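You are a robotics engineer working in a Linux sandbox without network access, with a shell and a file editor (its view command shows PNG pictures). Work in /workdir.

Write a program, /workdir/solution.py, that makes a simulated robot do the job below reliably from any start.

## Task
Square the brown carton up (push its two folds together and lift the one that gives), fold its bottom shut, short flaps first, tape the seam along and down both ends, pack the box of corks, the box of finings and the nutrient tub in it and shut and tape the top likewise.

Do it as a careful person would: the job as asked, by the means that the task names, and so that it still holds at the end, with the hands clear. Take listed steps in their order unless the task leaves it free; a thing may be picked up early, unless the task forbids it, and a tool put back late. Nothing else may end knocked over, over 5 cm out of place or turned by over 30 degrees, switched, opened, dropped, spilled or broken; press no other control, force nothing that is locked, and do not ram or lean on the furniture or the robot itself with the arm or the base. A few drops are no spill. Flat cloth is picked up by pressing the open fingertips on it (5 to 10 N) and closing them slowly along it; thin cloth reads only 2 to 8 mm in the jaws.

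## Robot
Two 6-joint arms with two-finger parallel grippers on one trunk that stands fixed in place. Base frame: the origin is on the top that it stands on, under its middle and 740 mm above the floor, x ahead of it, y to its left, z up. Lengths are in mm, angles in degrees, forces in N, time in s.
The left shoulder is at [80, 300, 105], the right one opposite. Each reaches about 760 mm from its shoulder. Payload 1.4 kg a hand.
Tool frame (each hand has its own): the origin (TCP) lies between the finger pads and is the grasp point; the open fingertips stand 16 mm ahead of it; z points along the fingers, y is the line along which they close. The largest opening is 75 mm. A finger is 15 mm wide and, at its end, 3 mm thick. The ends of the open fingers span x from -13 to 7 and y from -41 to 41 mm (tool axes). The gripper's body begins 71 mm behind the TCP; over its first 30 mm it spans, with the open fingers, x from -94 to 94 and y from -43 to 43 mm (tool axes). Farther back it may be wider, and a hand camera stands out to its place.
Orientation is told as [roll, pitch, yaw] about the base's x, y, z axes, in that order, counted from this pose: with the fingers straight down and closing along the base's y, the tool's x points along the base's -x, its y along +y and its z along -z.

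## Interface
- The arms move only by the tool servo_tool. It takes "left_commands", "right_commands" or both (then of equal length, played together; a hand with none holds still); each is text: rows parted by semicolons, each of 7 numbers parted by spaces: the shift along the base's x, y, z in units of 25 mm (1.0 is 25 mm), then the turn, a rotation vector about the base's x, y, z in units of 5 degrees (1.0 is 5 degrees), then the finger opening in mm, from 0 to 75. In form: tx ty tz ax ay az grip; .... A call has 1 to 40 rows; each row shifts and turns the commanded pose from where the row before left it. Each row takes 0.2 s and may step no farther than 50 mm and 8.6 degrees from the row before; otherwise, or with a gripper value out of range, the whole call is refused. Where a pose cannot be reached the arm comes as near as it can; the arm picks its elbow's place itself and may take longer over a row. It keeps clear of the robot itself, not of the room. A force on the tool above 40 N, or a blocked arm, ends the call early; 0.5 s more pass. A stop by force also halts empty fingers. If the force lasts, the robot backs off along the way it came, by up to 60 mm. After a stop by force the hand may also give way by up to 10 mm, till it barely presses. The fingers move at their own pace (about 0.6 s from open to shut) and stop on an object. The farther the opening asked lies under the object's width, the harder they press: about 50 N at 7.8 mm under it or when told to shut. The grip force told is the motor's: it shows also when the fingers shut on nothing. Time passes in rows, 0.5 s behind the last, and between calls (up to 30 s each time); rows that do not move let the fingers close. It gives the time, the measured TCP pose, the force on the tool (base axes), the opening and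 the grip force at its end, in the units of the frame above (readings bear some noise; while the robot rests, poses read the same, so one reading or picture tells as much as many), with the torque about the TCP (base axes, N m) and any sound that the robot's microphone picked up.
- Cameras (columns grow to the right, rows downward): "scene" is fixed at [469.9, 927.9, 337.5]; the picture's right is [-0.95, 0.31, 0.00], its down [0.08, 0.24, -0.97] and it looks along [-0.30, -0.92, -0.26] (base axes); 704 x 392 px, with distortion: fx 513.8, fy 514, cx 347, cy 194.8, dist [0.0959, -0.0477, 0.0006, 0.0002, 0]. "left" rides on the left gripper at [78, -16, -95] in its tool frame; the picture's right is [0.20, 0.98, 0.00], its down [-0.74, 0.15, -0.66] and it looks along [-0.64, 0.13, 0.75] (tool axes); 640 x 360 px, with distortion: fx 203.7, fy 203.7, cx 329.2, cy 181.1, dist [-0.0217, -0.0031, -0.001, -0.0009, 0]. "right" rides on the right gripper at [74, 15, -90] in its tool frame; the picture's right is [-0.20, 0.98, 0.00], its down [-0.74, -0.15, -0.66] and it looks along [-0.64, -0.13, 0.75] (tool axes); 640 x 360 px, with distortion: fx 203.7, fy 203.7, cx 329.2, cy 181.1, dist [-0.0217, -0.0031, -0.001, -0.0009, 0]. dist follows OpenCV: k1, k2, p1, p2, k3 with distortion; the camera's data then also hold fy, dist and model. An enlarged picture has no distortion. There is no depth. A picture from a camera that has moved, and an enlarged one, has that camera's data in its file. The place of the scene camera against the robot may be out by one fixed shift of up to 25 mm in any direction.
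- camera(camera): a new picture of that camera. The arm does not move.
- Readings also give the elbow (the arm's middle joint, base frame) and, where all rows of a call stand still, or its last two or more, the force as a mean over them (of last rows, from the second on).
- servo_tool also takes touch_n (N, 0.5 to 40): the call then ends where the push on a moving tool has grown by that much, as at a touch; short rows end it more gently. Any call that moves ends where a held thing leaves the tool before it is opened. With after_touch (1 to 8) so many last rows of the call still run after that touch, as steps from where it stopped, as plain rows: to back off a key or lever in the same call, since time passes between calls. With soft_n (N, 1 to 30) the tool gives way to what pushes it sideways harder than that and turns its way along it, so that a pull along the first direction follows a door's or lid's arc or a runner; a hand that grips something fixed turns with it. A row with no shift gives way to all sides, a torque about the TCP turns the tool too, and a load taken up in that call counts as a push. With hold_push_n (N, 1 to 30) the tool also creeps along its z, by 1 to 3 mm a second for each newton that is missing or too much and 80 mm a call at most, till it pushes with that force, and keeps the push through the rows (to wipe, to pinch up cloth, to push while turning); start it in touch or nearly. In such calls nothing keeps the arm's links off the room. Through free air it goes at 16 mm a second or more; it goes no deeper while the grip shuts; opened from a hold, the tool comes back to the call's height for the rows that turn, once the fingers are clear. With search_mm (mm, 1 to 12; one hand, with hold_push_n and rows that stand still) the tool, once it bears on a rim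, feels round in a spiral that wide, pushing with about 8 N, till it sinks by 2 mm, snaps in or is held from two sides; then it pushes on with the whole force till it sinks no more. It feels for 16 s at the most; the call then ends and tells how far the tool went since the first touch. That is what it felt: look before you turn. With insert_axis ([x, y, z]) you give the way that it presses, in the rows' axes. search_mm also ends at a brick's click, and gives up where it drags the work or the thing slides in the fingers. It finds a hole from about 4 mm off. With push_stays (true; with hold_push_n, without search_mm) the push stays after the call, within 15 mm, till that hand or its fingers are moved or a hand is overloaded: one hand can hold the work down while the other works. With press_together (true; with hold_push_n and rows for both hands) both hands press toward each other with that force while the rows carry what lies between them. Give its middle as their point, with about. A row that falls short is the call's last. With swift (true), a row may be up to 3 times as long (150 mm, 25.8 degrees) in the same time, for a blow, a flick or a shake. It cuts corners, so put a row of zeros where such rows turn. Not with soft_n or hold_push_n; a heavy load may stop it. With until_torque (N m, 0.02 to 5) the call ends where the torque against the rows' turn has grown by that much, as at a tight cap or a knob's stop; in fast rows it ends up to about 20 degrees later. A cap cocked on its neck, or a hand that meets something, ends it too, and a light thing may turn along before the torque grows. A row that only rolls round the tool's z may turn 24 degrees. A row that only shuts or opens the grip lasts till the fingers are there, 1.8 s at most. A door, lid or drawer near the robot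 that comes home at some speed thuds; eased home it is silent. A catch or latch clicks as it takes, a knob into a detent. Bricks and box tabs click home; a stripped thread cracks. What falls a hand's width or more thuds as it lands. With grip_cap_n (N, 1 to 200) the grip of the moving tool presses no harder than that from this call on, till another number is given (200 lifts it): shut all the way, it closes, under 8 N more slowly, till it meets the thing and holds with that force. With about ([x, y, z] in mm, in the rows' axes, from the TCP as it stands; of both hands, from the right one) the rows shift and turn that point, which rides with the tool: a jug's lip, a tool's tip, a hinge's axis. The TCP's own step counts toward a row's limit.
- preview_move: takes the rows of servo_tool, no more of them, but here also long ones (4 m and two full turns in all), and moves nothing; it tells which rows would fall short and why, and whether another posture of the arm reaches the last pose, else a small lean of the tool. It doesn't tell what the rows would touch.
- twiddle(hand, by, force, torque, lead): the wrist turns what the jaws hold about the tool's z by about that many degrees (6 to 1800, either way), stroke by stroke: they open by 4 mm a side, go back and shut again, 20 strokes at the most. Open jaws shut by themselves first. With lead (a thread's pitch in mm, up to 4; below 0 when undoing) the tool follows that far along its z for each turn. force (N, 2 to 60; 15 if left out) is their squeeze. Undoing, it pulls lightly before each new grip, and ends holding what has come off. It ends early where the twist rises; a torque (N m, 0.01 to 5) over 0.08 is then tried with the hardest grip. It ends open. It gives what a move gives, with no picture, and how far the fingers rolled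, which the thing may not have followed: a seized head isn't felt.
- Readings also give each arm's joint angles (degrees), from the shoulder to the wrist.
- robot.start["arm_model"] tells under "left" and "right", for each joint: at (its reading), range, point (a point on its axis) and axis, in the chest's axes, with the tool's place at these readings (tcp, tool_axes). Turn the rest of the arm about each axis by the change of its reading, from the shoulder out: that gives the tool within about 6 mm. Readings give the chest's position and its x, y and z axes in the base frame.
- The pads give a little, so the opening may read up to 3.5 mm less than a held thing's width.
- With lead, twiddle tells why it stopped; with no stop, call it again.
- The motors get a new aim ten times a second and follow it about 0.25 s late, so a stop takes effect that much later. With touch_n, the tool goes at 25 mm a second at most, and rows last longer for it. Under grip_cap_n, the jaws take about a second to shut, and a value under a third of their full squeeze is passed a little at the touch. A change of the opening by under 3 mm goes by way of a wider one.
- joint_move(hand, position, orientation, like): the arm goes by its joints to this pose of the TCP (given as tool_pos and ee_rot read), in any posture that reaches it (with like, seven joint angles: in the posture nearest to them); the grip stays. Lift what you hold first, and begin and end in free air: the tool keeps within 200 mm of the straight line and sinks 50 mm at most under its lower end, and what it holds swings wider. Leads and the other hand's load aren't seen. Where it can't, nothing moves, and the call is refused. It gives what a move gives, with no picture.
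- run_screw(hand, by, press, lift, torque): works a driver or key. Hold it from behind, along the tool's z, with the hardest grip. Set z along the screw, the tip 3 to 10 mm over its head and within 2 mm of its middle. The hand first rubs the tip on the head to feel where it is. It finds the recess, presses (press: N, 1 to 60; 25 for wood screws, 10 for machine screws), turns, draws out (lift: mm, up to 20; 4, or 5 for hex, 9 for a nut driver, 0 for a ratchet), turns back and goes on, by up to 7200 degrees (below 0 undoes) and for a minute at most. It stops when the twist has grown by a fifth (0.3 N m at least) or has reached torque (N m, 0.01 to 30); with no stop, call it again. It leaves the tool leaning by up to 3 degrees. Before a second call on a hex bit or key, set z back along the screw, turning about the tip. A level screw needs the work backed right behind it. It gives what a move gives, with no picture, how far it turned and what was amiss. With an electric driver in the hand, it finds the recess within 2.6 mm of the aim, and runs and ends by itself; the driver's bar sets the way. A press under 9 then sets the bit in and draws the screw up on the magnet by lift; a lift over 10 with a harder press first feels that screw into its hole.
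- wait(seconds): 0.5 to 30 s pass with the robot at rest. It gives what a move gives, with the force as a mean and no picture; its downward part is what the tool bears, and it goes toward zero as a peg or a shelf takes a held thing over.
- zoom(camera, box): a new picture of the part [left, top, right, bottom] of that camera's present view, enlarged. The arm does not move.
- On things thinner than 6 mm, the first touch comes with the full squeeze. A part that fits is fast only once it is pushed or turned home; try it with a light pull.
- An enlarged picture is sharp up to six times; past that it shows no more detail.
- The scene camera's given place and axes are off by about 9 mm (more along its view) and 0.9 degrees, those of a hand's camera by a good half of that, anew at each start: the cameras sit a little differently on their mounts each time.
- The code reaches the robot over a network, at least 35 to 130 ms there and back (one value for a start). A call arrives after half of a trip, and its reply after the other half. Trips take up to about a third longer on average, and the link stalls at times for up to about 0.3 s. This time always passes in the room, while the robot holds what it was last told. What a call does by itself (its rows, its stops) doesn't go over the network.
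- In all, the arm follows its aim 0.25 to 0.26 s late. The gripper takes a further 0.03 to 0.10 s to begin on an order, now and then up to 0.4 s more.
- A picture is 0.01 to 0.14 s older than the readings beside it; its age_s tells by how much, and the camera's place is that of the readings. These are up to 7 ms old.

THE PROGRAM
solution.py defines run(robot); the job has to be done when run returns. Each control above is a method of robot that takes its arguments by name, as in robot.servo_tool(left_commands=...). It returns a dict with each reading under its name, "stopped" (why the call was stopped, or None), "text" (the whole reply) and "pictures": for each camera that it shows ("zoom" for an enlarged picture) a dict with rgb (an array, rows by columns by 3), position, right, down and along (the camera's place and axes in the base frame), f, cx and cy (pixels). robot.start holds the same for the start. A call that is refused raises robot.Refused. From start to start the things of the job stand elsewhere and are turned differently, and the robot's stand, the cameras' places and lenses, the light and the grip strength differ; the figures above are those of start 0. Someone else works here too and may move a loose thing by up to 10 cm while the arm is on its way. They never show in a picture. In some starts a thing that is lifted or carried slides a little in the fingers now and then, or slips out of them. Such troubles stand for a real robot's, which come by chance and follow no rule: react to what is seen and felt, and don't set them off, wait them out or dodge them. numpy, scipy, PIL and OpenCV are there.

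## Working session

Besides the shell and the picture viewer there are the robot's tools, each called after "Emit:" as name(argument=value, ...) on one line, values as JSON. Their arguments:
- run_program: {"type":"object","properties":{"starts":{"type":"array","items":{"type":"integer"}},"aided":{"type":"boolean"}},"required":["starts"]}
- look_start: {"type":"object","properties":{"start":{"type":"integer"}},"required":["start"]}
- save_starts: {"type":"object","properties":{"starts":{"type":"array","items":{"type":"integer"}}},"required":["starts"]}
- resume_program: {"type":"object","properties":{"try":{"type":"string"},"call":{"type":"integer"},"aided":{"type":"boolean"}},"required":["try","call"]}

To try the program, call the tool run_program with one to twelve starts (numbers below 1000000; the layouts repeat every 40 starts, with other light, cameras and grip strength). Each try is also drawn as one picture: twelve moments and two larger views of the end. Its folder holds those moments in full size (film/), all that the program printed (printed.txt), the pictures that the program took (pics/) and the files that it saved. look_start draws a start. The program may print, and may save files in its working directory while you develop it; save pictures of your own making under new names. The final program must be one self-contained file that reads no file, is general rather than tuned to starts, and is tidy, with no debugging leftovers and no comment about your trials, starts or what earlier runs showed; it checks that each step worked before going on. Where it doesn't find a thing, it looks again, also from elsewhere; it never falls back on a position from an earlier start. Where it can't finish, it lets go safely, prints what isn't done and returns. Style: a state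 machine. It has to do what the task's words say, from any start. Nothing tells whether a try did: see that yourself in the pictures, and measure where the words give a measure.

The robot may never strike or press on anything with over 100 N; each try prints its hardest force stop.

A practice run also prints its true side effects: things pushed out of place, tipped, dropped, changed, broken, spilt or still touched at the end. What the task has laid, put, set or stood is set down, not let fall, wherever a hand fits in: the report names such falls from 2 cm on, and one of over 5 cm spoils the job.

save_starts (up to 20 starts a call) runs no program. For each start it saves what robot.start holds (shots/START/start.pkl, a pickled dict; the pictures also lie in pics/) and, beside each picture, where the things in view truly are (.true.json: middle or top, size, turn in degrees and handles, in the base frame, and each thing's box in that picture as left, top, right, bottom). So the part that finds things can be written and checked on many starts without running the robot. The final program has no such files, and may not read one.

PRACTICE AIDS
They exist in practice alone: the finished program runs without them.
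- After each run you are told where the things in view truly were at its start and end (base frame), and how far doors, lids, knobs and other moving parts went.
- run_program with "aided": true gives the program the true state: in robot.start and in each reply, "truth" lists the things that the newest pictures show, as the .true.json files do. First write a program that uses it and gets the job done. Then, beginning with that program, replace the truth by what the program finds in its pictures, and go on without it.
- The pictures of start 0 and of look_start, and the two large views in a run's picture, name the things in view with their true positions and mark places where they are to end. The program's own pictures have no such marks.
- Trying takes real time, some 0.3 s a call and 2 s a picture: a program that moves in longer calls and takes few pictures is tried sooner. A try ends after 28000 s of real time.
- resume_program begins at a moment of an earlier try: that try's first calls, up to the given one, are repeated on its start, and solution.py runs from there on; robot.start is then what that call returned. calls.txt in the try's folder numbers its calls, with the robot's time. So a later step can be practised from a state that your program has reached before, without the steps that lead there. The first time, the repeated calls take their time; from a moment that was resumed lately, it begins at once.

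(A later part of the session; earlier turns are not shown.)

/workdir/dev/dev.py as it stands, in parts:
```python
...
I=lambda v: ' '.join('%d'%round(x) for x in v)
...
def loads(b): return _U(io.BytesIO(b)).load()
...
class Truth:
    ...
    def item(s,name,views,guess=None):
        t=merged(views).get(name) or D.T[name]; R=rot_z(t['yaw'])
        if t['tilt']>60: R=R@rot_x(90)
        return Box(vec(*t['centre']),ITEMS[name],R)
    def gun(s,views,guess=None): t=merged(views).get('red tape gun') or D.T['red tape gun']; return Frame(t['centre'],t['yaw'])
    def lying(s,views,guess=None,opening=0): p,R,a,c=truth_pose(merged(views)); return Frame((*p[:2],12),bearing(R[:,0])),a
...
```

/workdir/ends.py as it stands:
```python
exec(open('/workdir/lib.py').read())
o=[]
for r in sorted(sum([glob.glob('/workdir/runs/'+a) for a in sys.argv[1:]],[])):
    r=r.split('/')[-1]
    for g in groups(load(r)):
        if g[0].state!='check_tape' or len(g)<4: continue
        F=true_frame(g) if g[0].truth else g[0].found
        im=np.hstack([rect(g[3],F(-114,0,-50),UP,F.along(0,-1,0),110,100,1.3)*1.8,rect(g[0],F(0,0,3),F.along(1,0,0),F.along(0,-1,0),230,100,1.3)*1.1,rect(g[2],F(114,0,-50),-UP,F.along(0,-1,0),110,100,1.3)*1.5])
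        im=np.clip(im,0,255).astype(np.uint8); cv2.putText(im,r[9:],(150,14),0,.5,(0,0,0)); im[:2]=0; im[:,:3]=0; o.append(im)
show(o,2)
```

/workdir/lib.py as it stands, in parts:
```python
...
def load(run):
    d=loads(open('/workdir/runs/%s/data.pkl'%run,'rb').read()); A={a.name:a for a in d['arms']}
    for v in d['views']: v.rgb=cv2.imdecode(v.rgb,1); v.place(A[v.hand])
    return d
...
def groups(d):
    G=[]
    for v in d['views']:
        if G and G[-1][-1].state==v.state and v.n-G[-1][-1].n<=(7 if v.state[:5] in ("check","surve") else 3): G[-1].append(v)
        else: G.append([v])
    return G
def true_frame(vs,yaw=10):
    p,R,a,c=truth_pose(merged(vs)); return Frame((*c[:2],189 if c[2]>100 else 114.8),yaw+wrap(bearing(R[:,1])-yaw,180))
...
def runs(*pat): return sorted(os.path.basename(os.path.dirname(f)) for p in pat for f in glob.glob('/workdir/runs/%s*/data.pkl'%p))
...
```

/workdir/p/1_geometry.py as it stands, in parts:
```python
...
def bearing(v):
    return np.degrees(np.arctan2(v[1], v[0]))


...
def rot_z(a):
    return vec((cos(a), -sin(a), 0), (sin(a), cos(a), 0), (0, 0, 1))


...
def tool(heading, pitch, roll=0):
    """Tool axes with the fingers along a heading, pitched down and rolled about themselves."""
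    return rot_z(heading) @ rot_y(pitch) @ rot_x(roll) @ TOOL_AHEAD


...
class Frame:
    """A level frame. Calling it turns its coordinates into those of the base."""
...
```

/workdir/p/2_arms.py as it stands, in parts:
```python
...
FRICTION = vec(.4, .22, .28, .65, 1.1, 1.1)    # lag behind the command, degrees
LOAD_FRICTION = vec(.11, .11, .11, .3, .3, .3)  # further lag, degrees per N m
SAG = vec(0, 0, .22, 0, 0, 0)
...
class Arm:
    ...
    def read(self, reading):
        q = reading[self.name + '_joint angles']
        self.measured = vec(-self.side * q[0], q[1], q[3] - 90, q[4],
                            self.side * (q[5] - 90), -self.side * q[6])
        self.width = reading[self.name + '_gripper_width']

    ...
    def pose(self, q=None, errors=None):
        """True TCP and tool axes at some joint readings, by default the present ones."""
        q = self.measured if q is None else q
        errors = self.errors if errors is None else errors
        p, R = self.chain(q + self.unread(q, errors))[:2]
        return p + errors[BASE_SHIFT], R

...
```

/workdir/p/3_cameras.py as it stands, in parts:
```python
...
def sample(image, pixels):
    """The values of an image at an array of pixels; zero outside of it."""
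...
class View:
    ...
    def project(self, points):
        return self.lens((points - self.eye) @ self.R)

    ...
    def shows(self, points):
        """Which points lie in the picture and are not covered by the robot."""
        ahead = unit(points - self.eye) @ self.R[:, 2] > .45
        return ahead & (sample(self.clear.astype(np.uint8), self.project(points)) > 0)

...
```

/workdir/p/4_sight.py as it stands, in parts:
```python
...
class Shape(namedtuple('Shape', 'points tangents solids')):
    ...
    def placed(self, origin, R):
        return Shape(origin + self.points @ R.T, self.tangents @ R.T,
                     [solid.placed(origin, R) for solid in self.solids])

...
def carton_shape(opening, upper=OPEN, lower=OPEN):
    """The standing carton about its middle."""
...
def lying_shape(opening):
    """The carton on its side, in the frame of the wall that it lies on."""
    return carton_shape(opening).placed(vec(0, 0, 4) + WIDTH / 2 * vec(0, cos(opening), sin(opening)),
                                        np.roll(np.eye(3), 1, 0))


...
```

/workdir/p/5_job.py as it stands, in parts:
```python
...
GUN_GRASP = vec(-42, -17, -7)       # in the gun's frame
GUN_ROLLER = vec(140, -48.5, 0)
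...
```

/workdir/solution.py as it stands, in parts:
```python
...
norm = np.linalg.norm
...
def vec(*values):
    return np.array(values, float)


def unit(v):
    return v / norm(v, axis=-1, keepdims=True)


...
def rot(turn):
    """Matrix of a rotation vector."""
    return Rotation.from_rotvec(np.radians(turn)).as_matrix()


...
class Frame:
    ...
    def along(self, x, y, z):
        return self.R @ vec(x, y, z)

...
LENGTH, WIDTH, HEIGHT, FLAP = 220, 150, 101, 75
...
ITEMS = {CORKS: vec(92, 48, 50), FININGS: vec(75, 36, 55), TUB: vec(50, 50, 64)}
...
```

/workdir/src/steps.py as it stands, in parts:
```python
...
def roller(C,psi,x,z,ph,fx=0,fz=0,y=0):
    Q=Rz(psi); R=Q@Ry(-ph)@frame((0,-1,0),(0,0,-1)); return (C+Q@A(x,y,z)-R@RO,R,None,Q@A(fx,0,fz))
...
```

View /workdir/pics/a.png

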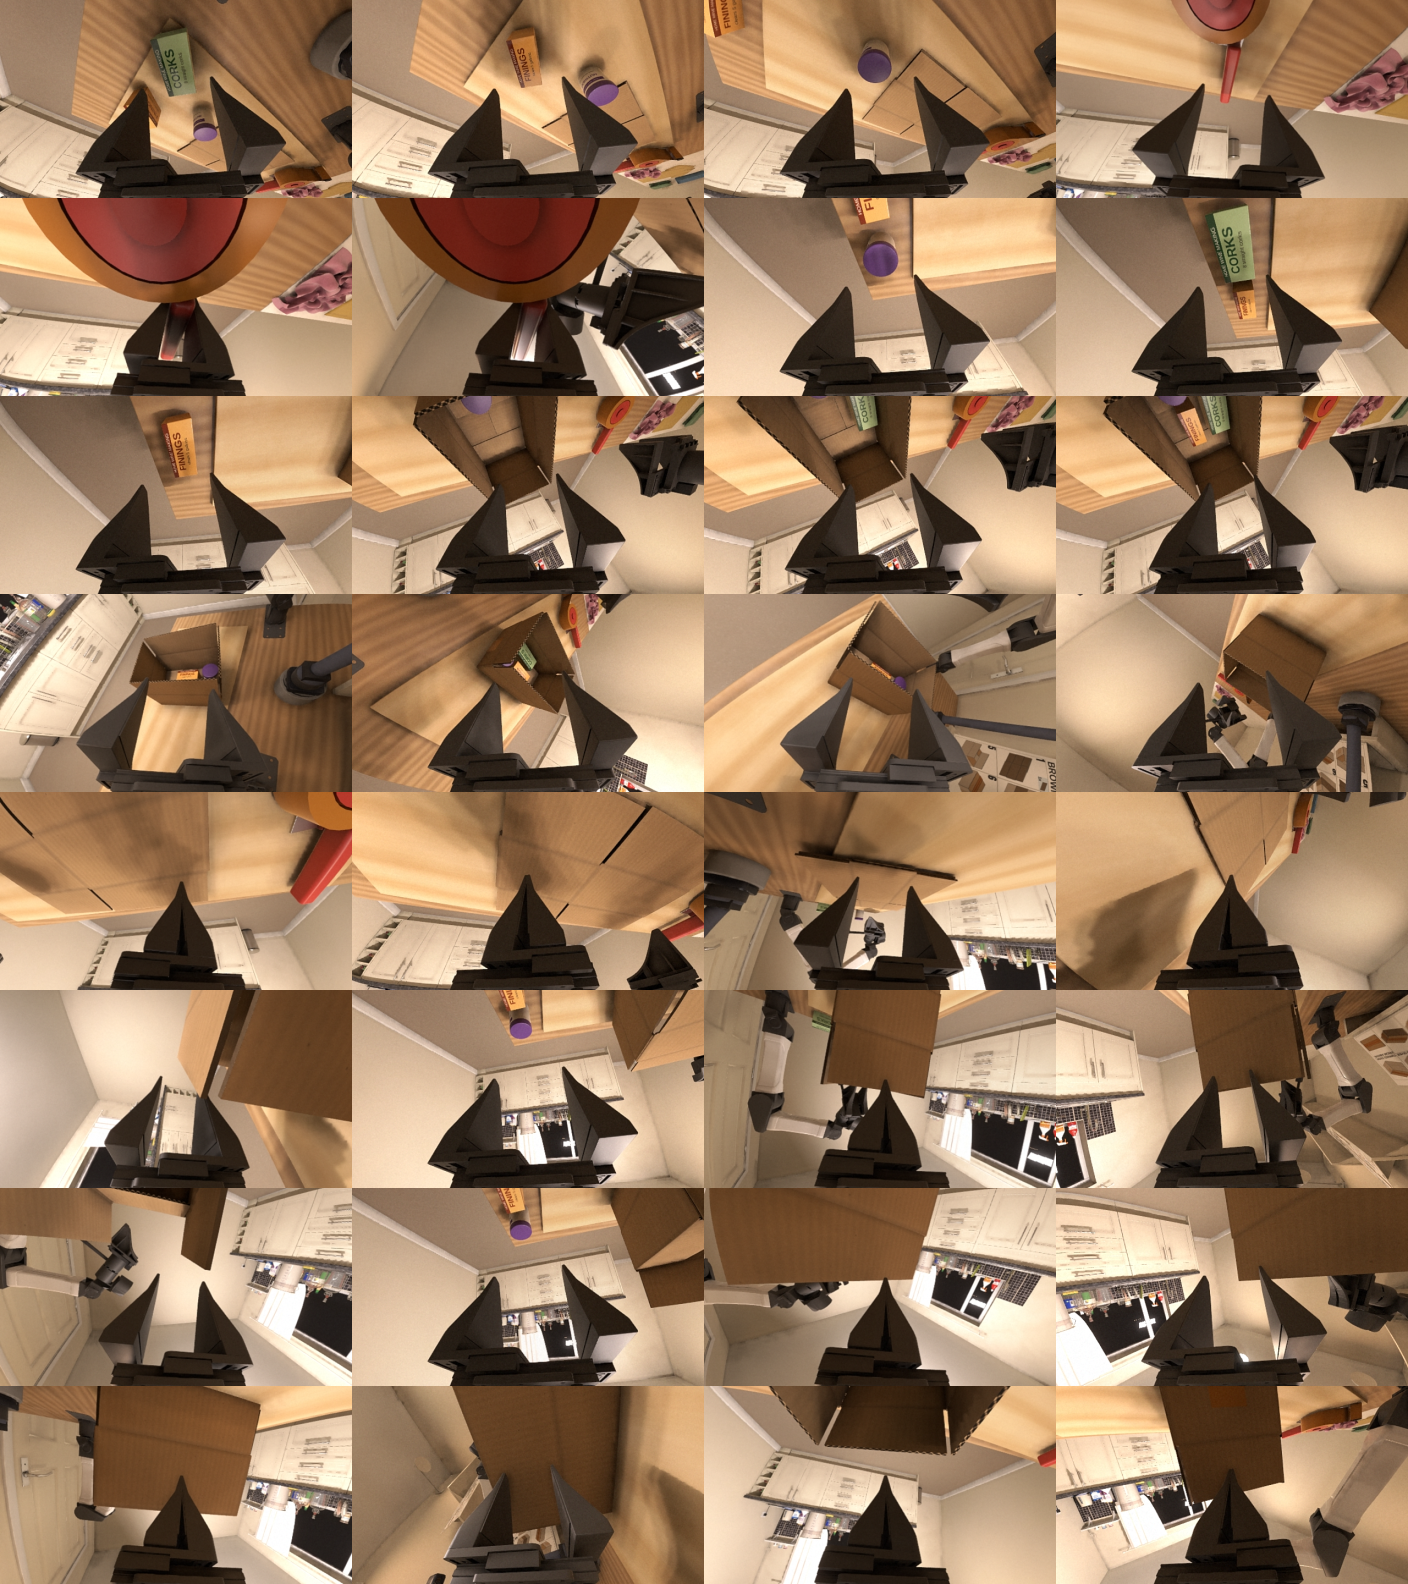

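```bash
cd /workdir && export OMP_NUM_THREADS=1 && cat > t.py <<'E'
exec(open('/workdir/lib.py').read()); cv2.setNumThreads(1)
def one(r):
    d=load(r); G=groups(d); o={}; rng=np.random.default_rng(0); last=None
    def test(k,shape,F,g):
        f=lambda F: fit(lambda p: shape.placed(vec(*p[:2],F.origin[2]),rot_z(p[2])),g,(*F.origin[:2],F.yaw),(6,6,3),(10,6,5))
        m=f(F); w=[]
        for i in range(8):
            H=Frame(F.origin+rot_z(45*i+10)@vec(rng.uniform(35,100),0,0),F.yaw); w.append(f(H).score)
        o.setdefault(k,[]).append('%.2f(%s|%.1f)/%.2f'%(m.score,I(m.pose[:2]-F.origin[:2]),m.pose[2]-F.yaw,max(w)))
    for g in G:
        s=g[0].state
        if s.startswith('check'): last=g
        if s in('drag','square_up','stand_up'): F,a=Truth().lying(last); test(s,lying_shape(a),F,g)
        elif s in('fold_bottom_shorts','turn_lengthwise','fold_bottom_longs','turn_over','fold_top') and len(g)==2 or s=='pack' and g[0].eye[1]>-150:
            F=true_frame(last); up={'fold_bottom_shorts':OPEN,'fold_top':OPEN,'pack':OPEN,'turn_over':SHUT}.get(s,SHORTS_IN)
            test(s,carton_shape(89,up,OPEN if F.origin[2]>150 else SHUT),Frame(F(0,0,-HEIGHT/2),F.yaw),g)
        elif s in('make_room','pack'):
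            n=min((n for n in ITEMS if n in g[0].truth),key=lambda n: norm(g[0].project(vec(*g[0].truth[n]['centre']))-(320,110))); b=Truth().item(n,g); test(n,SHAPES[n],Frame(b.centre,bearing(b.R[:,0])),g)
        elif s=='take_gun' and len(g)==3: test('gun',SHAPES[GUN],Truth().gun(g),g[2:])
        elif s in('take_gun','tape_near_end'):
            v=g[0]; p,R=d['arms'][0].pose(v.q); A=tool(180,90).T
            m=fit(lambda x: SHAPES[GUN].placed(-A@GUN_GRASP,A).placed(x[:3],rot(x[3:])).placed(p,R),g,np.zeros(6),(10,1,3,1,4,1),(16,8,4,2,2))
            M=rot(m.pose[3:])@A
            o.setdefault(s,[]).append('%.2f roller(%s) c(%s) true(%s) r(%s)'%(m.score,I(m.pose[:3]+M@(GUN_ROLLER-GUN_GRASP)),I(m.pose[:3]-M@GUN_GRASP),I((vec(*v.truth['red tape gun']['centre'])-p)@R),I(m.pose[3:])))
    return o
from multiprocessing import Pool
O={}
for x in Pool(2).imap(one,runs('057')):
    for k in x: O.setdefault(k,[]).extend(x[k])
for k in O: print(k,'; '.join(O[k]))
E
python3 t.py
```

```text
box of corks 0.34(-3 1|0.0)/0.40; 0.72(3 -1|-0.2)/0.32; 0.65(3 -3|0.2)/0.23; 0.63(3 -2|0.2)/0.13; 0.75(2 -1|-0.2)/0.40; 0.76(2 -1|-0.4)/0.39; 0.79(2 1|-0.3)/0.18; 0.71(2 0|0.0)/0.21; 0.69(3 0|-0.1)/0.17; 0.64(2 1|-0.3)/0.29; 0.65(1 -1|-0.2)/0.28; 0.62(3 -2|-1.0)/0.13; 0.59(4 -1|-0.2)/0.41
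box of finings 0.75(2 0|-0.8)/0.11; 0.61(2 -2|0.5)/0.19; 0.52(2 1|0.6)/0.23; 0.58(1 1|0.6)/0.16; 0.65(1 2|-0.4)/0.12; 0.64(2 -1|0.3)/0.25; 0.69(2 0|0.1)/0.18; 0.68(3 0|-0.3)/0.24; 0.56(1 0|-0.2)/0.20; 0.61(2 0|-0.7)/0.25; 0.66(3 0|-0.5)/0.45; 0.59(3 -2|0.5)/0.15
nutrient tub 0.69(2 -2|0.0)/0.14; 0.65(2 -1|0.0)/0.04; 0.42(-1 0|0.0)/0.06; 0.63(3 -1|0.0)/0.10; 0.53(2 0|0.0)/0.06; 0.55(2 -2|0.0)/0.09; 0.58(2 1|0.0)/0.11; 0.61(2 -1|0.0)/0.17; 0.64(2 1|0.0)/0.17; 0.67(3 -1|0.0)/0.09; 0.65(3 -1|0.0)/0.13; 0.64(3 -3|0.0)/0.07
drag 0.24(0 -1|0.6)/0.29; 0.38(1 1|-0.4)/0.21; 0.22(3 -1|-0.3)/0.16; 0.27(-1 -1|-0.1)/0.14; 0.27(1 0|-0.2)/0.09; 0.26(2 0|-0.5)/0.14; 0.23(0 3|-0.2)/0.16; 0.19(0 -2|0.6)/0.15
square_up 0.31(1 -1|-0.5)/0.21; 0.30(0 -2|0.7)/0.19; 0.31(1 0|0.1)/0.27; 0.26(0 -1|-0.5)/0.17; 0.31(0 -3|-0.5)/0.18
stand_up 0.48(2 0|-0.3)/0.16; 0.35(1 -1|-0.2)/0.10; 0.40(2 0|-0.4)/0.16; 0.34(1 0|-0.2)/0.20; 0.39(2 0|0.1)/0.19
fold_bottom_shorts 0.43(3 -1|0.7)/0.21; 0.38(3 -3|0.2)/0.21; 0.48(4 -1|0.6)/0.45; 0.40(3 -1|0.4)/0.24; 0.41(1 -2|0.6)/0.40
turn_lengthwise 0.41(4 -3|-1.0)/0.25; 0.34(4 -2|-0.0)/0.17; 0.49(2 -2|-0.6)/0.21; 0.28(5 -2|-0.6)/0.10; 0.36(6 -3|-0.7)/0.13
fold_bottom_longs 0.40(1 0|-0.6)/0.18; 0.39(0 0|-0.3)/0.18; 0.43(1 1|-1.2)/0.14; 0.42(2 1|-0.0)/0.15; 0.38(3 0|0.7)/0.22
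gun 0.61(3 0|1.0)/0.32; 0.61(3 -1|1.0)/0.37; 0.58(3 1|0.7)/0.18; 0.57(3 0|0.6)/0.32; 0.64(4 0|1.0)/0.42; 0.59(4 0|1.0)/0.28; 0.58(3 1|0.4)/0.29; 0.58(3 1|0.6)/0.21; 0.65(3 -1|0.5)/0.28; 0.65(3 0|1.2)/0.34
take_gun 0.43 roller(179 30 -10) c(38 -18 -8) true(44 -18 -8) r(0 1 0); 0.46 roller(176 30 -11) c(36 -17 -8) true(42 -17 -8) r(0 1 0); 0.52 roller(177 30 -11) c(37 -18 -8) true(42 -18 -8) r(0 1 0); 0.52 roller(177 30 -10) c(37 -18 -8) true(42 -17 -7) r(0 1 0); 0.49 roller(175 29 -11) c(34 -18 -9) true(41 -17 -9) r(0 1 -1); 0.49 roller(174 29 -10) c(33 -18 -8) true(40 -17 -9) r(0 1 -1); 0.49 roller(180 30 -10) c(40 -18 -8) true(46 -18 -9) r(0 1 0); 0.48 roller(179 30 -11) c(39 -18 -8) true(45 -18 -8) r(0 1 0); 0.51 roller(178 30 -10) c(38 -18 -8) true(42 -17 -7) r(0 1 0); 0.50 roller(180 30 -10) c(40 -18 -8) true(44 -17 -7) r(0 1 0)
tape_near_end 0.44 roller(179 30 -10) c(38 -17 -8) true(45 -21 -9) r(0 1 0); 0.30 roller(180 31 -8) c(40 -17 -8) true(42 -20 -7) r(0 0 0); 0.63 roller(178 30 -12) c(37 -17 -9) true(44 -22 -10) r(0 2 0); 0.43 roller(185 31 -2) c(45 -17 -6) true(50 -19 -7) r(0 -1 0); 0.50 roller(175 30 -13) c(35 -18 -9) true(41 -22 -9) r(0 2 0); 0.52 roller(175 30 -12) c(35 -18 -9) true(40 -21 -10) r(0 1 0); 0.61 roller(181 30 -12) c(40 -17 -9) true(46 -22 -9) r(0 1 0); 0.57 roller(180 30 -12) c(39 -17 -9) true(45 -21 -9) r(0 1 0); 0.59 roller(178 30 -11) c(38 -17 -8) true(44 -21 -9) r(0 1 0); 0.55 roller(180 30 -11) c(40 -17 -8) true(45 -22 -9) r(0 1 0)
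turn_over 0.45(3 -3|-0.8)/0.17; 0.33(3 -3|-1.0)/0.15; 0.33(2 -2|-1.1)/0.17; 0.28(3 -2|-0.9)/0.13; 0.35(3 -2|-0.6)/0.14
pack 0.42(4 -2|0.5)/0.23; 0.41(3 1|1.1)/0.10; 0.36(2 0|1.0)/0.25; 0.46(2 -1|0.2)/0.23; 0.43(1 0|1.0)/0.17; 0.38(0 0|0.8)/0.29; 0.44(4 -1|0.1)/0.28; 0.44(2 1|0.5)/0.25; 0.40(1 2|0.6)/0.26; 0.44(3 -1|0.1)/0.24; 0.48(1 2|1.4)/0.25; 0.41(1 1|1.0)/0.15; 0.30(2 -2|0.1)/0.25; 0.41(3 -2|0.6)/0.15; 0.31(0 -2|0.8)/0.26
fold_top 0.19(1 0|-0.2)/0.19; 0.22(3 0|-0.9)/0.13; 0.24(3 0|0.5)/0.12; 0.29(4 -2|0.3)/0.14; 0.24(3 -1|0.5)/0.16
```

```bash
cd /workdir; grep -n "joint_move" -B3 -A6 runs/04[5-9]_start11/solution.py runs/051_start11/solution.py 2>/dev/null | head -50; ls runs/057_start172; tail -12 runs/057_start172/log.txt; cat runs/057_start172/printed.txt | tail; tail -8 runs/057_start42/log.txt; grep -n "joint_move" -A3 src/*.py | head -20
```

```text
runs/047_start11/solution.py-382-            y=75-r*sn(a)+4*cs(a)+out; z=r*cs(a)+8*sn(a)
runs/047_start11/solution.py-383-            return tip(W(x,y+3+g/4,z),RL,Q@A(0,-cs(a),-sn(a))*f,g)
runs/047_start11/solution.py-384-        b.go(left=(b.cmd['left'][0]+A(0,30,60),None)); b.go(left=arc(0,0,25))
runs/047_start11/solution.py:385:        p,R=b.aim['left']; p0=pose(b.r,'left')[0]; b.upd(b.robot.joint_move(hand='left',position=list(p),orientation=list(rpy(R)))); log('resync',pose(b.r,'left')[0]-p0)
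runs/047_start11/solution.py-386-        b.go(left=[arc(a,min(1+a*.3,4+.02*a),0,64-a*.15) for a in (0,10,20,30,40,50,60,75,88)],step=6)
runs/047_start11/solution.py-387-        for f in (8,9,10,11,12,13,14,16,18):
runs/047_start11/solution.py-388-            r=b.go(left=arc(90,f,0,50),right=(None,None) if two else None,hold=1,ok=True); p,R=fk('left',joints(r,'left'))
runs/047_start11/solution.py-389-            if r['stopped']: b.reset('right'); break
runs/047_start11/solution.py-390-            last=(f,round(np.linalg.norm(b.aim['left'][0]-p)),round(np.linalg.norm(lg(b.aim['left'][1]@R.T)),1),ik('left',*b.aim['left'])[0]-joints(r,'left'),r['left_wrist_force'],r['left_wrist_torque'])
runs/047_start11/solution.py-391-        log((g,pt,hd,x,two),'last ok',*last)
--
runs/048_start11/solution.py-382-            y=75-r*sn(a)+4*cs(a)+out; z=r*cs(a)+8*sn(a)
runs/048_start11/solution.py-383-            return tip(W(x,y+3+g/4,z),RL,Q@A(0,-cs(a),-sn(a))*f,g)
runs/048_start11/solution.py-384-        (b.move('left',*arc(0,0,25)[:3]) if g else b.go(left=[(b.cmd['left'][0]+A(0,30,60),None),arc(0,0,25)]))
runs/048_start11/solution.py:385:        p,R=b.aim['left']; p0=pose(b.r,'left')[0]; b.upd(b.robot.joint_move(hand='left',position=list(p),orientation=list(rpy(R)))); log('resync',pose(b.r,'left')[0]-p0)
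runs/048_start11/solution.py-386-        b.go(left=[arc(a,min(1+a*.3,4+.02*a),0,64-a*.15) for a in (0,10,20,30,40,50,60,75,88)],step=6)
runs/048_start11/solution.py-387-        for f in (8,9,10,11,12,13,14,16,18):
runs/048_start11/solution.py-388-            r=b.go(left=arc(90,f,0,50),right=(None,None) if two else None,hold=1,ok=True); p,R=fk('left',joints(r,'left'))
runs/048_start11/solution.py-389-            if r['stopped']: b.reset('right'); break
runs/048_start11/solution.py-390-            last=(f,round(np.linalg.norm(b.aim['left'][0]-p)),round(np.linalg.norm(lg(b.aim['left'][1]@R.T)),1),ik('left',*b.aim['left'])[0]-joints(r,'left'),r['left_wrist_force'],r['left_wrist_torque'])
runs/048_start11/solution.py-391-        log((g,pt,hd,x,two),'last ok',*last)
calls.txt
data.pkl
film
film.png
log.txt
pics
printed.txt
solution.py
z0126.jpg
  115 pick:867 R(462 -95 132) e(0 4 -4) r(0 0 1) w35.7 | lw=2 C(355 131 14) y1  
  116 make_room:910 R(349 -325 120) e(-1 -3 -1) r(0 0 0) w35.7 | lw=2 C(355 131 14) y1  
  117 make_room:911 R(346 -324 35) e(-5 -2 -1) r(0 1 -1) w35.7 | lw=2 C(355 131 14) y1  
  118 make_room:912 R(349 -325 34) e(-1 -3 -3) r(-1 0 -1) w51.7 | lw=2 C(355 131 14) y1  
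  119 make_room:914 R(354 -325 108) e(3 -3 2) r(-1 -1 -1) w51.7 | lw=2 C(355 131 14) y1  
== 119 make_room t=155 real 172
  120 pick:849 R(461 -17 126) e(-2 1 -3) r(-1 0 0) w74.9 | lw=2 C(355 131 14) y1  
  123 pick:858 R(461 -18 52) e(-2 1 -7) r(-1 0 0) w74.9 | lw=2 C(355 131 14) y1  
  124 pick:860 R(461 -19 51) e(-2 1 -9) r(-1 0 0) w49.4 | lw=2 C(355 131 14) y1  
   >> stopped in row 6 (right hand): the held thing left the tool; the commanded pose is now the measured one
  125 pick:867 R(464 -18 151) e(0 0 0) r(0 0 0) w30.4 | lw=2 C(355 131 14) y1  
TROUBLE! a move ended early (stopped in row 6 (right hand): the held thing left the tool; the commanded pose is now the measured one)
FAILED in make_room a move ended early (stopped in row 6 (right hand): the held thing left the tool; the commanded pose is now the measured one)
  117 make_room:911 R(343 -320 35) e(-3 2 -1) r(1 0 -1) w35.7 | lw=2 C(355 173 14) y0  
  118 make_room:912 R(346 -320 34) e(0 2 -2) r(1 0 -1) w51.7 | lw=2 C(355 173 14) y0  
  119 make_room:914 R(349 -320 105) e(3 2 -1) r(1 0 -1) w51.7 | lw=2 C(355 173 14) y0  
== 119 make_room t=158 real 168
  120 pick:849 R(306 -38 127) e(-5 7 -2) r(1 1 0) w74.7 | lw=2 C(355 173 14) y0  
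  123 pick:858 R(312 -51 64) e(2 -6 5) r(-1 -1 -1) w70.9 | lw=2 C(355 173 14) y0  
  124 pick:860 R(306 -44 61) e(-4 1 2) r(1 1 -1) w59.5 | lw=2 C(355 173 14) y0  
TROUBLE! the nutrient tub is not in the fingers
```

```bash
cd /workdir && export OMP_NUM_THREADS=1 && cat > t.py <<'E'
exec(open('/workdir/lib.py').read()); np.set_printoptions(precision=2)
for r in runs('057','052'):
    d=loads(open('/workdir/runs/%s/data.pkl'%r,'rb').read())
    for a in d['arms']:
        T=[t for t in d['track'] if t[1]==a.name and t[0].startswith('survey')]
        q,m,dr,cmd,tq=[np.array([t[k] for t in T]) for k in (2,3,4,7,8)]
        lag=cmd-m+SAG; mod=dr*(FRICTION+LOAD_FRICTION*abs(tq)); C=[]; res=[]
        for j in range(6):
            A=np.c_[mod[:,j],np.ones(len(T))]; c=np.linalg.lstsq(A,lag[:,j],rcond=None)[0]; C.append(c); res.append(np.std(lag[:,j]-A@c))
        C=np.array(C); print(r[9:].ljust(4),a.name[0],'gain',C[:,0],'off',C[:,1],'rms',np.sqrt(((m-q)**2).mean(0)),'->',np.array(res))
E
python3 t.py
```

```text
1    l gain [0.74 1.1  1.13 1.23 1.14 0.8 ] off [-0.03 -0.28  0.09 -0.05 -0.02 -0.18] rms [0.35 0.49 0.41 0.6  0.68 0.64] -> [0.34 0.4  0.37 0.54 0.37 0.62]
1    r gain [1.11 1.01 1.09 1.15 1.18 1.16] off [ 0.09  0.03 -0.11  0.13 -0.01  0.18] rms [0.3  0.35 0.73 0.69 0.72 0.65] -> [0.28 0.34 0.72 0.67 0.38 0.47]
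3    l gain [0.97 0.91 0.83 1.26 1.1  0.93] off [-0.03 -0.15  0.23 -0.2  -0.08 -0.11] rms [0.3  0.4  0.39 0.58 0.69 0.59] -> [0.3  0.35 0.29 0.47 0.44 0.55]
3    r gain [0.98 1.02 1.22 1.24 1.28 1.08] off [-0.04 -0.1  -0.17  0.13  0.08  0.09] rms [0.15 0.21 0.58 0.57 0.84 0.52] -> [0.14 0.19 0.53 0.51 0.4  0.37]
34   l gain [0.81 0.94 1.06 1.08 1.11 0.63] off [ 0.03 -0.   -0.05  0.11 -0.11 -0.23] rms [0.28 0.27 0.36 0.69 0.65 0.62] -> [0.27 0.23 0.35 0.68 0.34 0.55]
34   r gain [0.83 0.84 1.09 0.97 1.1  0.86] off [-0.03 -0.02 -0.04  0.11 -0.02  0.15] rms [0.16 0.37 0.33 0.77 0.66 0.59] -> [0.15 0.3  0.32 0.76 0.41 0.57]
7    l gain [1.23 0.85 1.05 1.2  1.15 0.85] off [-0.14 -0.28  0.27 -0.21 -0.08 -0.38] rms [0.24 0.4  0.34 0.72 0.71 0.71] -> [0.19 0.25 0.19 0.65 0.4  0.61]
7    r gain [0.93 0.89 1.07 1.35 1.23 0.98] off [-0.11  0.02 -0.22  0.29  0.02 -0.1 ] rms [0.15 0.26 0.39 0.51 0.77 0.53] -> [0.11 0.21 0.32 0.32 0.39 0.41]
125  l gain [0.62 1.02 0.99 1.42 1.18 0.97] off [ 0.12 -0.12  0.04  0.05 -0.05 -0.03] rms [0.25 0.39 0.29 0.55 0.4  0.6 ] -> [0.2  0.37 0.29 0.42 0.33 0.6 ]
125  r gain [0.58 0.86 1.16 1.17 1.17 1.17] off [-0.08 -0.01 -0.03  0.16  0.02 -0.08] rms [0.23 0.29 0.4  0.61 0.44 0.52] -> [0.13 0.27 0.38 0.58 0.39 0.47]
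172  l gain [0.79 0.81 0.81 1.23 1.08 0.9 ] off [-0.1  -0.14  0.04 -0.11 -0.02 -0.3 ] rms [0.28 0.34 0.27 0.39 0.38 0.66] -> [0.24 0.27 0.2  0.31 0.37 0.56]
172  r gain [1.16 0.81 0.94 1.03 1.25 1.03] off [ 0.02 -0.08  0.06  0.16  0.05  0.14] rms [0.23 0.29 0.21 0.4  0.46 0.42] -> [0.22 0.22 0.2  0.36 0.36 0.39]
214  l gain [0.97 0.99 0.86 1.23 1.06 0.98] off [-0.06 -0.07  0.01 -0.1  -0.   -0.33] rms [0.28 0.3  0.42 0.61 0.29 0.69] -> [0.27 0.29 0.4  0.57 0.28 0.6 ]
214  r gain [0.61 0.7  1.   1.09 1.16 0.76] off [-0.13 -0.05 -0.04  0.3   0.11  0.  ] rms [0.31 0.46 0.49 0.47 0.47 0.5 ] -> [0.23 0.37 0.49 0.38 0.42 0.43]
256  l gain [1.2  0.91 0.88 1.27 1.09 0.92] off [-0.21 -0.27  0.24 -0.22  0.01 -0.4 ] rms [0.33 0.4  0.44 0.57 0.36 0.72] -> [0.26 0.29 0.37 0.46 0.34 0.58]
256  r gain [0.91 0.88 1.09 1.14 1.19 1.09] off [ 0.02 -0.03 -0.04  0.04  0.03  0.22] rms [0.17 0.27 0.46 0.58 0.42 0.45] -> [0.17 0.25 0.46 0.56 0.35 0.4 ]
307  l gain [0.87 0.82 1.03 1.18 0.97 0.93] off [-0.    0.   -0.1   0.09 -0.11  0.01] rms [0.23 0.32 0.26 0.46 0.36 0.57] -> [0.23 0.29 0.24 0.43 0.35 0.57]
307  r gain [0.91 0.89 1.07 0.94 1.05 0.97] off [-0.    0.03 -0.06  0.09  0.05  0.19] rms [0.15 0.22 0.41 0.59 0.29 0.51] -> [0.15 0.2  0.4  0.58 0.28 0.46]
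356  l gain [1.06 0.82 1.07 1.15 1.1  0.86] off [-0.01 -0.15  0.09 -0.13 -0.1  -0.12] rms [0.23 0.29 0.48 0.5  0.44 0.65] -> [0.23 0.21 0.46 0.46 0.41 0.62]
356  r gain [0.67 0.88 1.19 1.23 1.16 1.07] off [-0.06  0.04 -0.11  0.13 -0.    0.17] rms [0.24 0.26 0.4  0.45 0.48 0.54] -> [0.19 0.24 0.35 0.41 0.44 0.52]
42   l gain [1.39 0.9  1.1  1.41 1.02 1.02] off [-0.18 -0.15  0.18 -0.45  0.01 -0.38] rms [0.47 0.3  0.44 0.97 0.35 0.9 ] -> [0.43 0.25 0.39 0.76 0.34 0.82]
42   r gain [1.16 0.96 1.04 1.11 1.24 1.06] off [ 0.15  0.05 -0.2   0.21  0.03  0.26] rms [0.3  0.32 0.7  0.77 0.42 0.54] -> [0.25 0.32 0.67 0.75 0.31 0.49]
84   l gain [0.81 0.79 0.88 1.39 0.95 0.98] off [-0.01 -0.21  0.27 -0.1  -0.09 -0.28] rms [0.18 0.37 0.52 0.57 0.25 0.55] -> [0.16 0.27 0.45 0.45 0.23 0.47]
84   r gain [0.75 0.87 1.06 1.07 1.12 0.96] off [-0.   -0.01  0.01  0.12  0.11  0.09] rms [0.19 0.24 0.23 0.51 0.35 0.42] -> [0.16 0.22 0.22 0.5  0.3  0.4 ]
```

```bash
cd /workdir && export OMP_NUM_THREADS=1 && grep -n "def rpy" -A3 runs/048_start11/solution.py; cat > t.py <<'E'
exec(open('/workdir/lib.py').read()); cv2.setNumThreads(1)
def tape(views,F):
    cells=[((-114,-z),(-1,0,0)) for z in (46,28,10)]+[((x,3),(0,0,1)) for x in range(-100,101,20)]+[((114,-z),(1,0,0)) for z in (10,28,46)]
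    out=[]
    for (x,z),n in cells:
        P=np.array([[F(x+d*n[2],y,z+d*n[0]) for y in ys for d in (-4,0,4)] for ys in ((-52,-45,-38),(-12,7,12),(38,45,52))]); ev=[]
        for v in views:
            if unit(v.eye-P[1,4])@F.along(*n)>.25 and v.shows(P).all():
                t=np.median(sample(v.tones,v.project(P)),1); d=t[1]-(t[0]+t[2])/2; ev.append(d[1]+d[2])
        out.append('%d'%(100*np.mean(ev)) if ev else '?')
    return ' '.join(out)
for r in runs('057','056'):
    for g in groups(load(r)):
        if g[0].state=='check_tape' or g[0].state=='take_gun' and len(g)==3 or g[0].state=='check_bottom' and r[-1]=='4': print(r[9:],g[0].state,tape(g,true_frame(g)))
E
python3 t.py; python3 ends.py '057*'
```

```text
45:def rpy(R): return Rot.from_matrix(R@DOWN).as_euler('xyz',degrees=True)
46-def tool(head,pitch,roll=0): return Rz(head)@Ry(pitch)@Rx(roll)@T0
47-def tip(p,R,F=None,g=None): return (A(*p)-15*R[:,2],R,g,F)
48-def wrap(a,n=360): return (a+n/2)%n-n/2
1 take_gun ? ? ? 0 -1 -2 -2 0 0 ? -1 -2 ? ? ? ? ?
1 check_tape 30 46 50 65 65 62 67 68 67 65 62 61 56 57 ? ? ?
1 check_tape ? ? 19 67 66 67 64 57 54 52 56 56 57 59 ? ? ?
125 take_gun ? ? ? 0 0 0 -1 -2 -6 ? -2 -1 ? ? ? ? ?
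125 check_tape 69 67 67 80 83 83 81 73 73 74 75 75 74 75 47 44 46
125 take_gun ? ? ? 0 -1 -1 0 ? ? ? ? -1 ? ? ? ? ?
125 check_tape 46 50 59 73 73 73 72 68 67 69 71 72 71 73 76 68 67
256 take_gun ? ? ? -1 0 0 -1 0 -5 ? -2 -1 ? ? ? ? ?
256 check_tape 61 63 58 69 85 85 84 77 73 73 74 75 75 75 54 57 62
256 take_gun ? ? ? 0 0 0 -1 -1 ? ? ? -1 ? ? ? ? ?
307 take_gun ? ? ? 0 0 -2 -1 1 0 ? -4 -1 ? ? ? ? ?
307 check_tape 74 71 66 79 79 82 81 74 70 70 72 71 72 71 52 49 52
307 take_gun ? ? ? 0 -1 -1 -1 2 ? ? ? -3 ? ? ? ? ?
307 check_tape 70 72 78 68 67 67 68 65 63 64 65 65 65 67 78 72 71
356 take_gun ? ? ? 1 -1 -1 0 0 -1 ? -3 -1 ? ? ? ? ?
356 check_tape 73 76 71 81 81 80 72 63 66 67 68 70 70 72 65 56 53
356 take_gun ? ? ? 0 0 -2 -1 0 ? ? ? 0 ? ? ? ? ?
356 check_tape 60 65 70 72 69 69 66 66 67 68 70 70 70 71 75 66 63
84 check_bottom 0 2 2 1 0 1 0 -5 -4 -5 -3 -2 0 -2 0 0 0
84 check_bottom 0 2 1 12 5 0 -2 6 5 4 3 5 5 3 3 -1 0
84 check_bottom 0 0 0 -1 2 -1 0 9 9 2 2 1 2 2 ? ? ?
84 take_gun ? ? ? -1 -1 -1 -1 0 -1 ? -1 -1 ? ? ? ? ?
84 check_tape 78 78 72 80 78 77 77 72 70 72 74 72 71 71 50 47 50
84 take_gun ? ? ? 0 -1 -1 0 -2 ? ? ? -2 ? ? ? ? ?
84 check_tape 54 58 70 67 65 71 63 60 61 63 65 65 66 66 76 68 64
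```

View /workdir/pics/a.png

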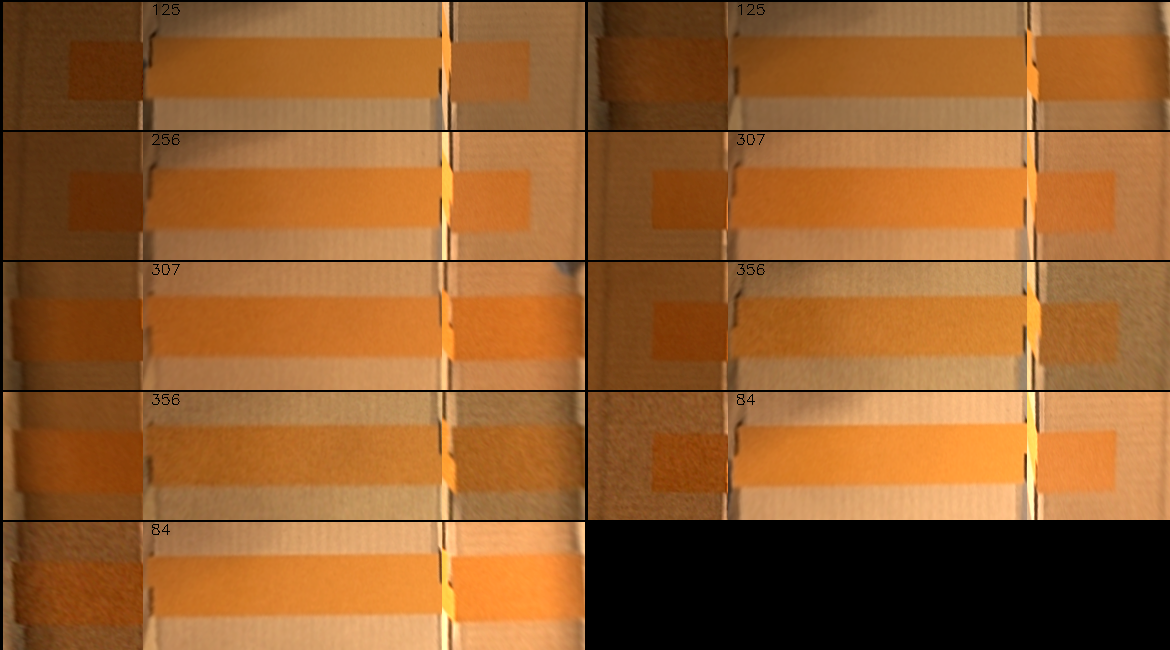

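```bash
cd /workdir && tail -32 runs/057_start256/log.txt | sed 's/|.*C(/| C(/' | cut -c1-200; tail -5 runs/057_start214/log.txt | cut -c1-300; grep -h "snap" runs/057_start{84,125,307,356}/log.txt | sed 's/|.*C(/| C(/' | cut -c1-250
```

```text
  431 straddle:1117 L(258 172 169) e(0 1 3) r(0 -1 0) w0.0 | C(311 44 64) y10  
== 432 take_gun t=864 real 918
  433 inspect:786 L(229 172 243) e(-1 1 0) r(1 -1 -1) w74.2 | C(311 44 64) y10  
  436 inspect:786 L(340 177 223) e(-1 1 -1) r(0 0 0) w74.2 | C(311 44 64) y10  
   erect 311 44 115 10.2 z64 a88 {'far': 90.0, 'right': 88.8, 'left': 90.3, 'near': 90.0}
  439 fetch_gun:924 L(386 481 132) e(-2 -2 0) r(0 0 0) w74.2 | C(311 44 64) y10  
  442 fetch_gun:932 L(375 489 21) e(-3 2 -1) r(1 0 -1) w56.4 | C(311 44 64) y10  
  443 fetch_gun:933 L(375 488 21) e(-3 0 -1) r(0 0 -1) w21.8 | C(311 44 64) y10  
  444 fetch_gun:941 L(200 519 135) e(4 7 -1) r(1 -1 0) w21.8 | C(311 44 64) y10  
== 445 tape_near_end t=887 real 948
  446 tape_near_end:1150 R(367 53 119) e(-5 -3 -6) r(-1 0 1) w74.9 F(0 0 -19) f(0 0 11) | C(311 44 64) y10  
  447 tape_near_end:1151 L(165 23 151) e(2 5 -7) r(1 0 1) w21.8 | C(311 44 64) y10  
  448 tape_near_end:1152 L(173 23 58) e(2 4 -5) r(1 -1 0) w21.8 | C(311 44 64) y10  
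  449 tape_near_end:1153 L(179 21 60) e(6 2 -2) r(0 -2 0) w21.8 | C(311 44 64) y10  
  450 tape_near_end:1153 L(176 21 60) e(6 3 -2) r(0 -2 0) w21.8 | C(311 44 64) y10  
  452 tape_near_end:1155 L(186 19 64) e(6 0 1) r(0 -2 0) w21.8 | C(311 44 64) y10  
  453 tape_near_end:1156 L(191 20 64) e(7 -1 2) r(0 -3 -1) w21.8 F(3 1 0) f(-5 -2 -6) | C(311 45 64) y10  
  454 tape_near_end:1158 L(195 22 64) e(10 -1 3) r(0 -4 -1) w21.8 F(6 1 0) f(-8 -2 -1) | C(311 45 64) y10  
  455 tape_near_end:1158 L(195 26 72) e(10 2 -1) r(0 -3 -1) w21.8 F(6 1 0) f(-5 -4 -8) | C(311 45 64) y10 rip 
  456 tape_near_end:1158 L(195 26 86) e(10 4 -2) r(1 -3 0) w21.8 F(6 1 0) f(-6 1 -8) | C(311 45 64) y10 snap, rip 
  457 tape_near_end:1158 L(197 23 100) e(11 2 -3) r(1 -3 1) w21.8 F(6 1 0) f(-7 1 -8) | C(312 45 64) y10 rip 
  458 tape_near_end:1159 L(194 22 107) e(9 1 -1) r(1 -2 1) w21.8 F(2 0 0) f(-3 0 -7) | C(312 45 64) y10  
  459 tape_near_end:1160 L(194 25 115) e(5 3 -2) r(1 -2 0) w21.8 F(1 0 0) f(-3 1 -7) | C(312 45 64) y10  
  460 tape_near_end:1161 L(195 22 132) e(5 1 1) r(0 -2 -1) w21.8 | C(312 45 64) y10  
  461 tape_near_end:1162 L(200 25 135) e(1 2 2) r(0 -2 -1) w21.8 | C(312 45 64) y10  
  462 tape_near_end:1163 L(211 23 139) e(1 -2 8) r(-1 -2 -1) w21.8 | C(312 45 64) y10  
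  463 tape_near_end:1163 L(218 23 139) e(7 -4 11) r(-1 -3 -1) w21.8 | C(312 45 64) y10  
  464 tape_near_end:1163 L(219 24 139) e(10 -5 15) r(-2 -4 -1) w21.8 | C(312 45 64) y10  
  465 tape_near_end:1163 L(218 23 139) e(13 -7 19) r(-2 -5 -1) w21.8 | C(312 45 64) y10  
  466 tape_near_end:1163 L(217 24 139) e(15 -9 23) r(-3 -6 -1) w21.8 | C(312 45 64) y10 rip 
  467 tape_near_end:1163 L(217 24 139) e(17 -10 27) r(-3 -7 -1) w21.8 | C(312 45 64) y10  
TROUBLE! the roller of the tape gun is stuck
== 178 square_up t=271 real 278
  179 square_up:1014 R(388 -155 61) e(-2 -2 -3) r(0 1 0) w0.0 | lw=2 C(331 -34 14) y26  
   >> left hand out of reach, approached as far as the arm can: row 5 (row 5: the arm would meet the robot's body; short by 11.0 mm and 2.0 degrees)
  181 square_up:1015 L(211 214 70) e(0 0 0) r(0 0 0) w59.9 | lw=2 C(331 -34 14) y26  
TROUBLE! a move ended early (out of reach)
  316 tape_far_end:1196 L(447 72 134) e(-4 -5 3) r(0 2 1) w21.9 F(-7 -1 0) f(12 1 -1) | C(326 53 138) y11 snap 
  457 tape_near_end:1158 L(194 34 76) e(3 -1 2) r(0 -1 -1) w21.8 F(6 1 0) f(-6 -2 -8) | C(312 59 64) y11 rip, snap, rip 
  489 tape_far_end:1192 L(429 83 64) e(-3 -1 3) r(-1 1 0) w21.8 F(-7 -2 0) f(7 1 -2) | C(312 59 64) y11 snap, rip 
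  492 tape_far_end:1196 L(429 81 52) e(-3 -3 -4) r(0 2 0) w21.8 F(-7 -1 0) f(12 2 -7) | C(311 58 64) y11 snap 
  315 tape_far_end:1196 L(448 74 126) e(-3 -3 -5) r(0 2 0) w21.8 F(-7 -1 0) f(13 2 -3) | C(329 53 138) y13 snap 
  488 tape_far_end:1192 L(428 82 66) e(-3 -1 3) r(-1 1 0) w21.8 F(-7 -2 0) f(7 2 -2) | C(310 56 64) y12 snap, rip 
  492 tape_far_end:1196 L(427 83 60) e(-3 -1 1) r(0 2 1) w21.8 F(-7 -2 0) f(12 2 -3) | C(309 56 64) y12 snap 
  347 tape_far_end:1196 L(446 75 126) e(-9 -4 -3) r(0 2 -1) w21.9 F(-7 -1 0) f(11 1 -3) | C(326 56 138) y11 snap 
  487 tape_near_end:1158 L(192 16 73) e(3 5 -4) r(1 -2 -1) w21.9 F(6 2 0) f(-7 0 -8) | C(307 50 64) y17 rip, snap, rip 
  521 tape_far_end:1192 L(420 85 54) e(-8 1 2) r(0 1 -1) w21.9 F(-7 -2 0) f(7 2 -2) | C(306 50 64) y17 snap, rip 
  523 tape_far_end:1199 L(454 114 157) e(2 -1 1) r(0 -2 0) w21.9 | C(306 50 64) y17 snap 
  308 tape_far_end:1196 L(452 77 125) e(-3 -2 -3) r(0 2 0) w21.8 F(-7 -1 0) f(12 1 -4) | C(333 56 138) y12 snap 
  448 tape_near_end:1158 L(194 27 75) e(2 -3 1) r(0 -1 -1) w21.8 F(6 1 0) f(-5 -2 -9) | C(313 54 64) y12 rip, snap, rip 
  481 tape_far_end:1192 L(430 80 53) e(-2 -1 3) r(0 1 0) w21.8 F(-7 -2 0) f(8 2 -1) | C(312 54 64) y12 snap, rip 
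  483 tape_far_end:1199 L(472 105 154) e(9 -2 -1) r(0 -1 0) w21.8 | C(312 54 64) y12 snap 
```

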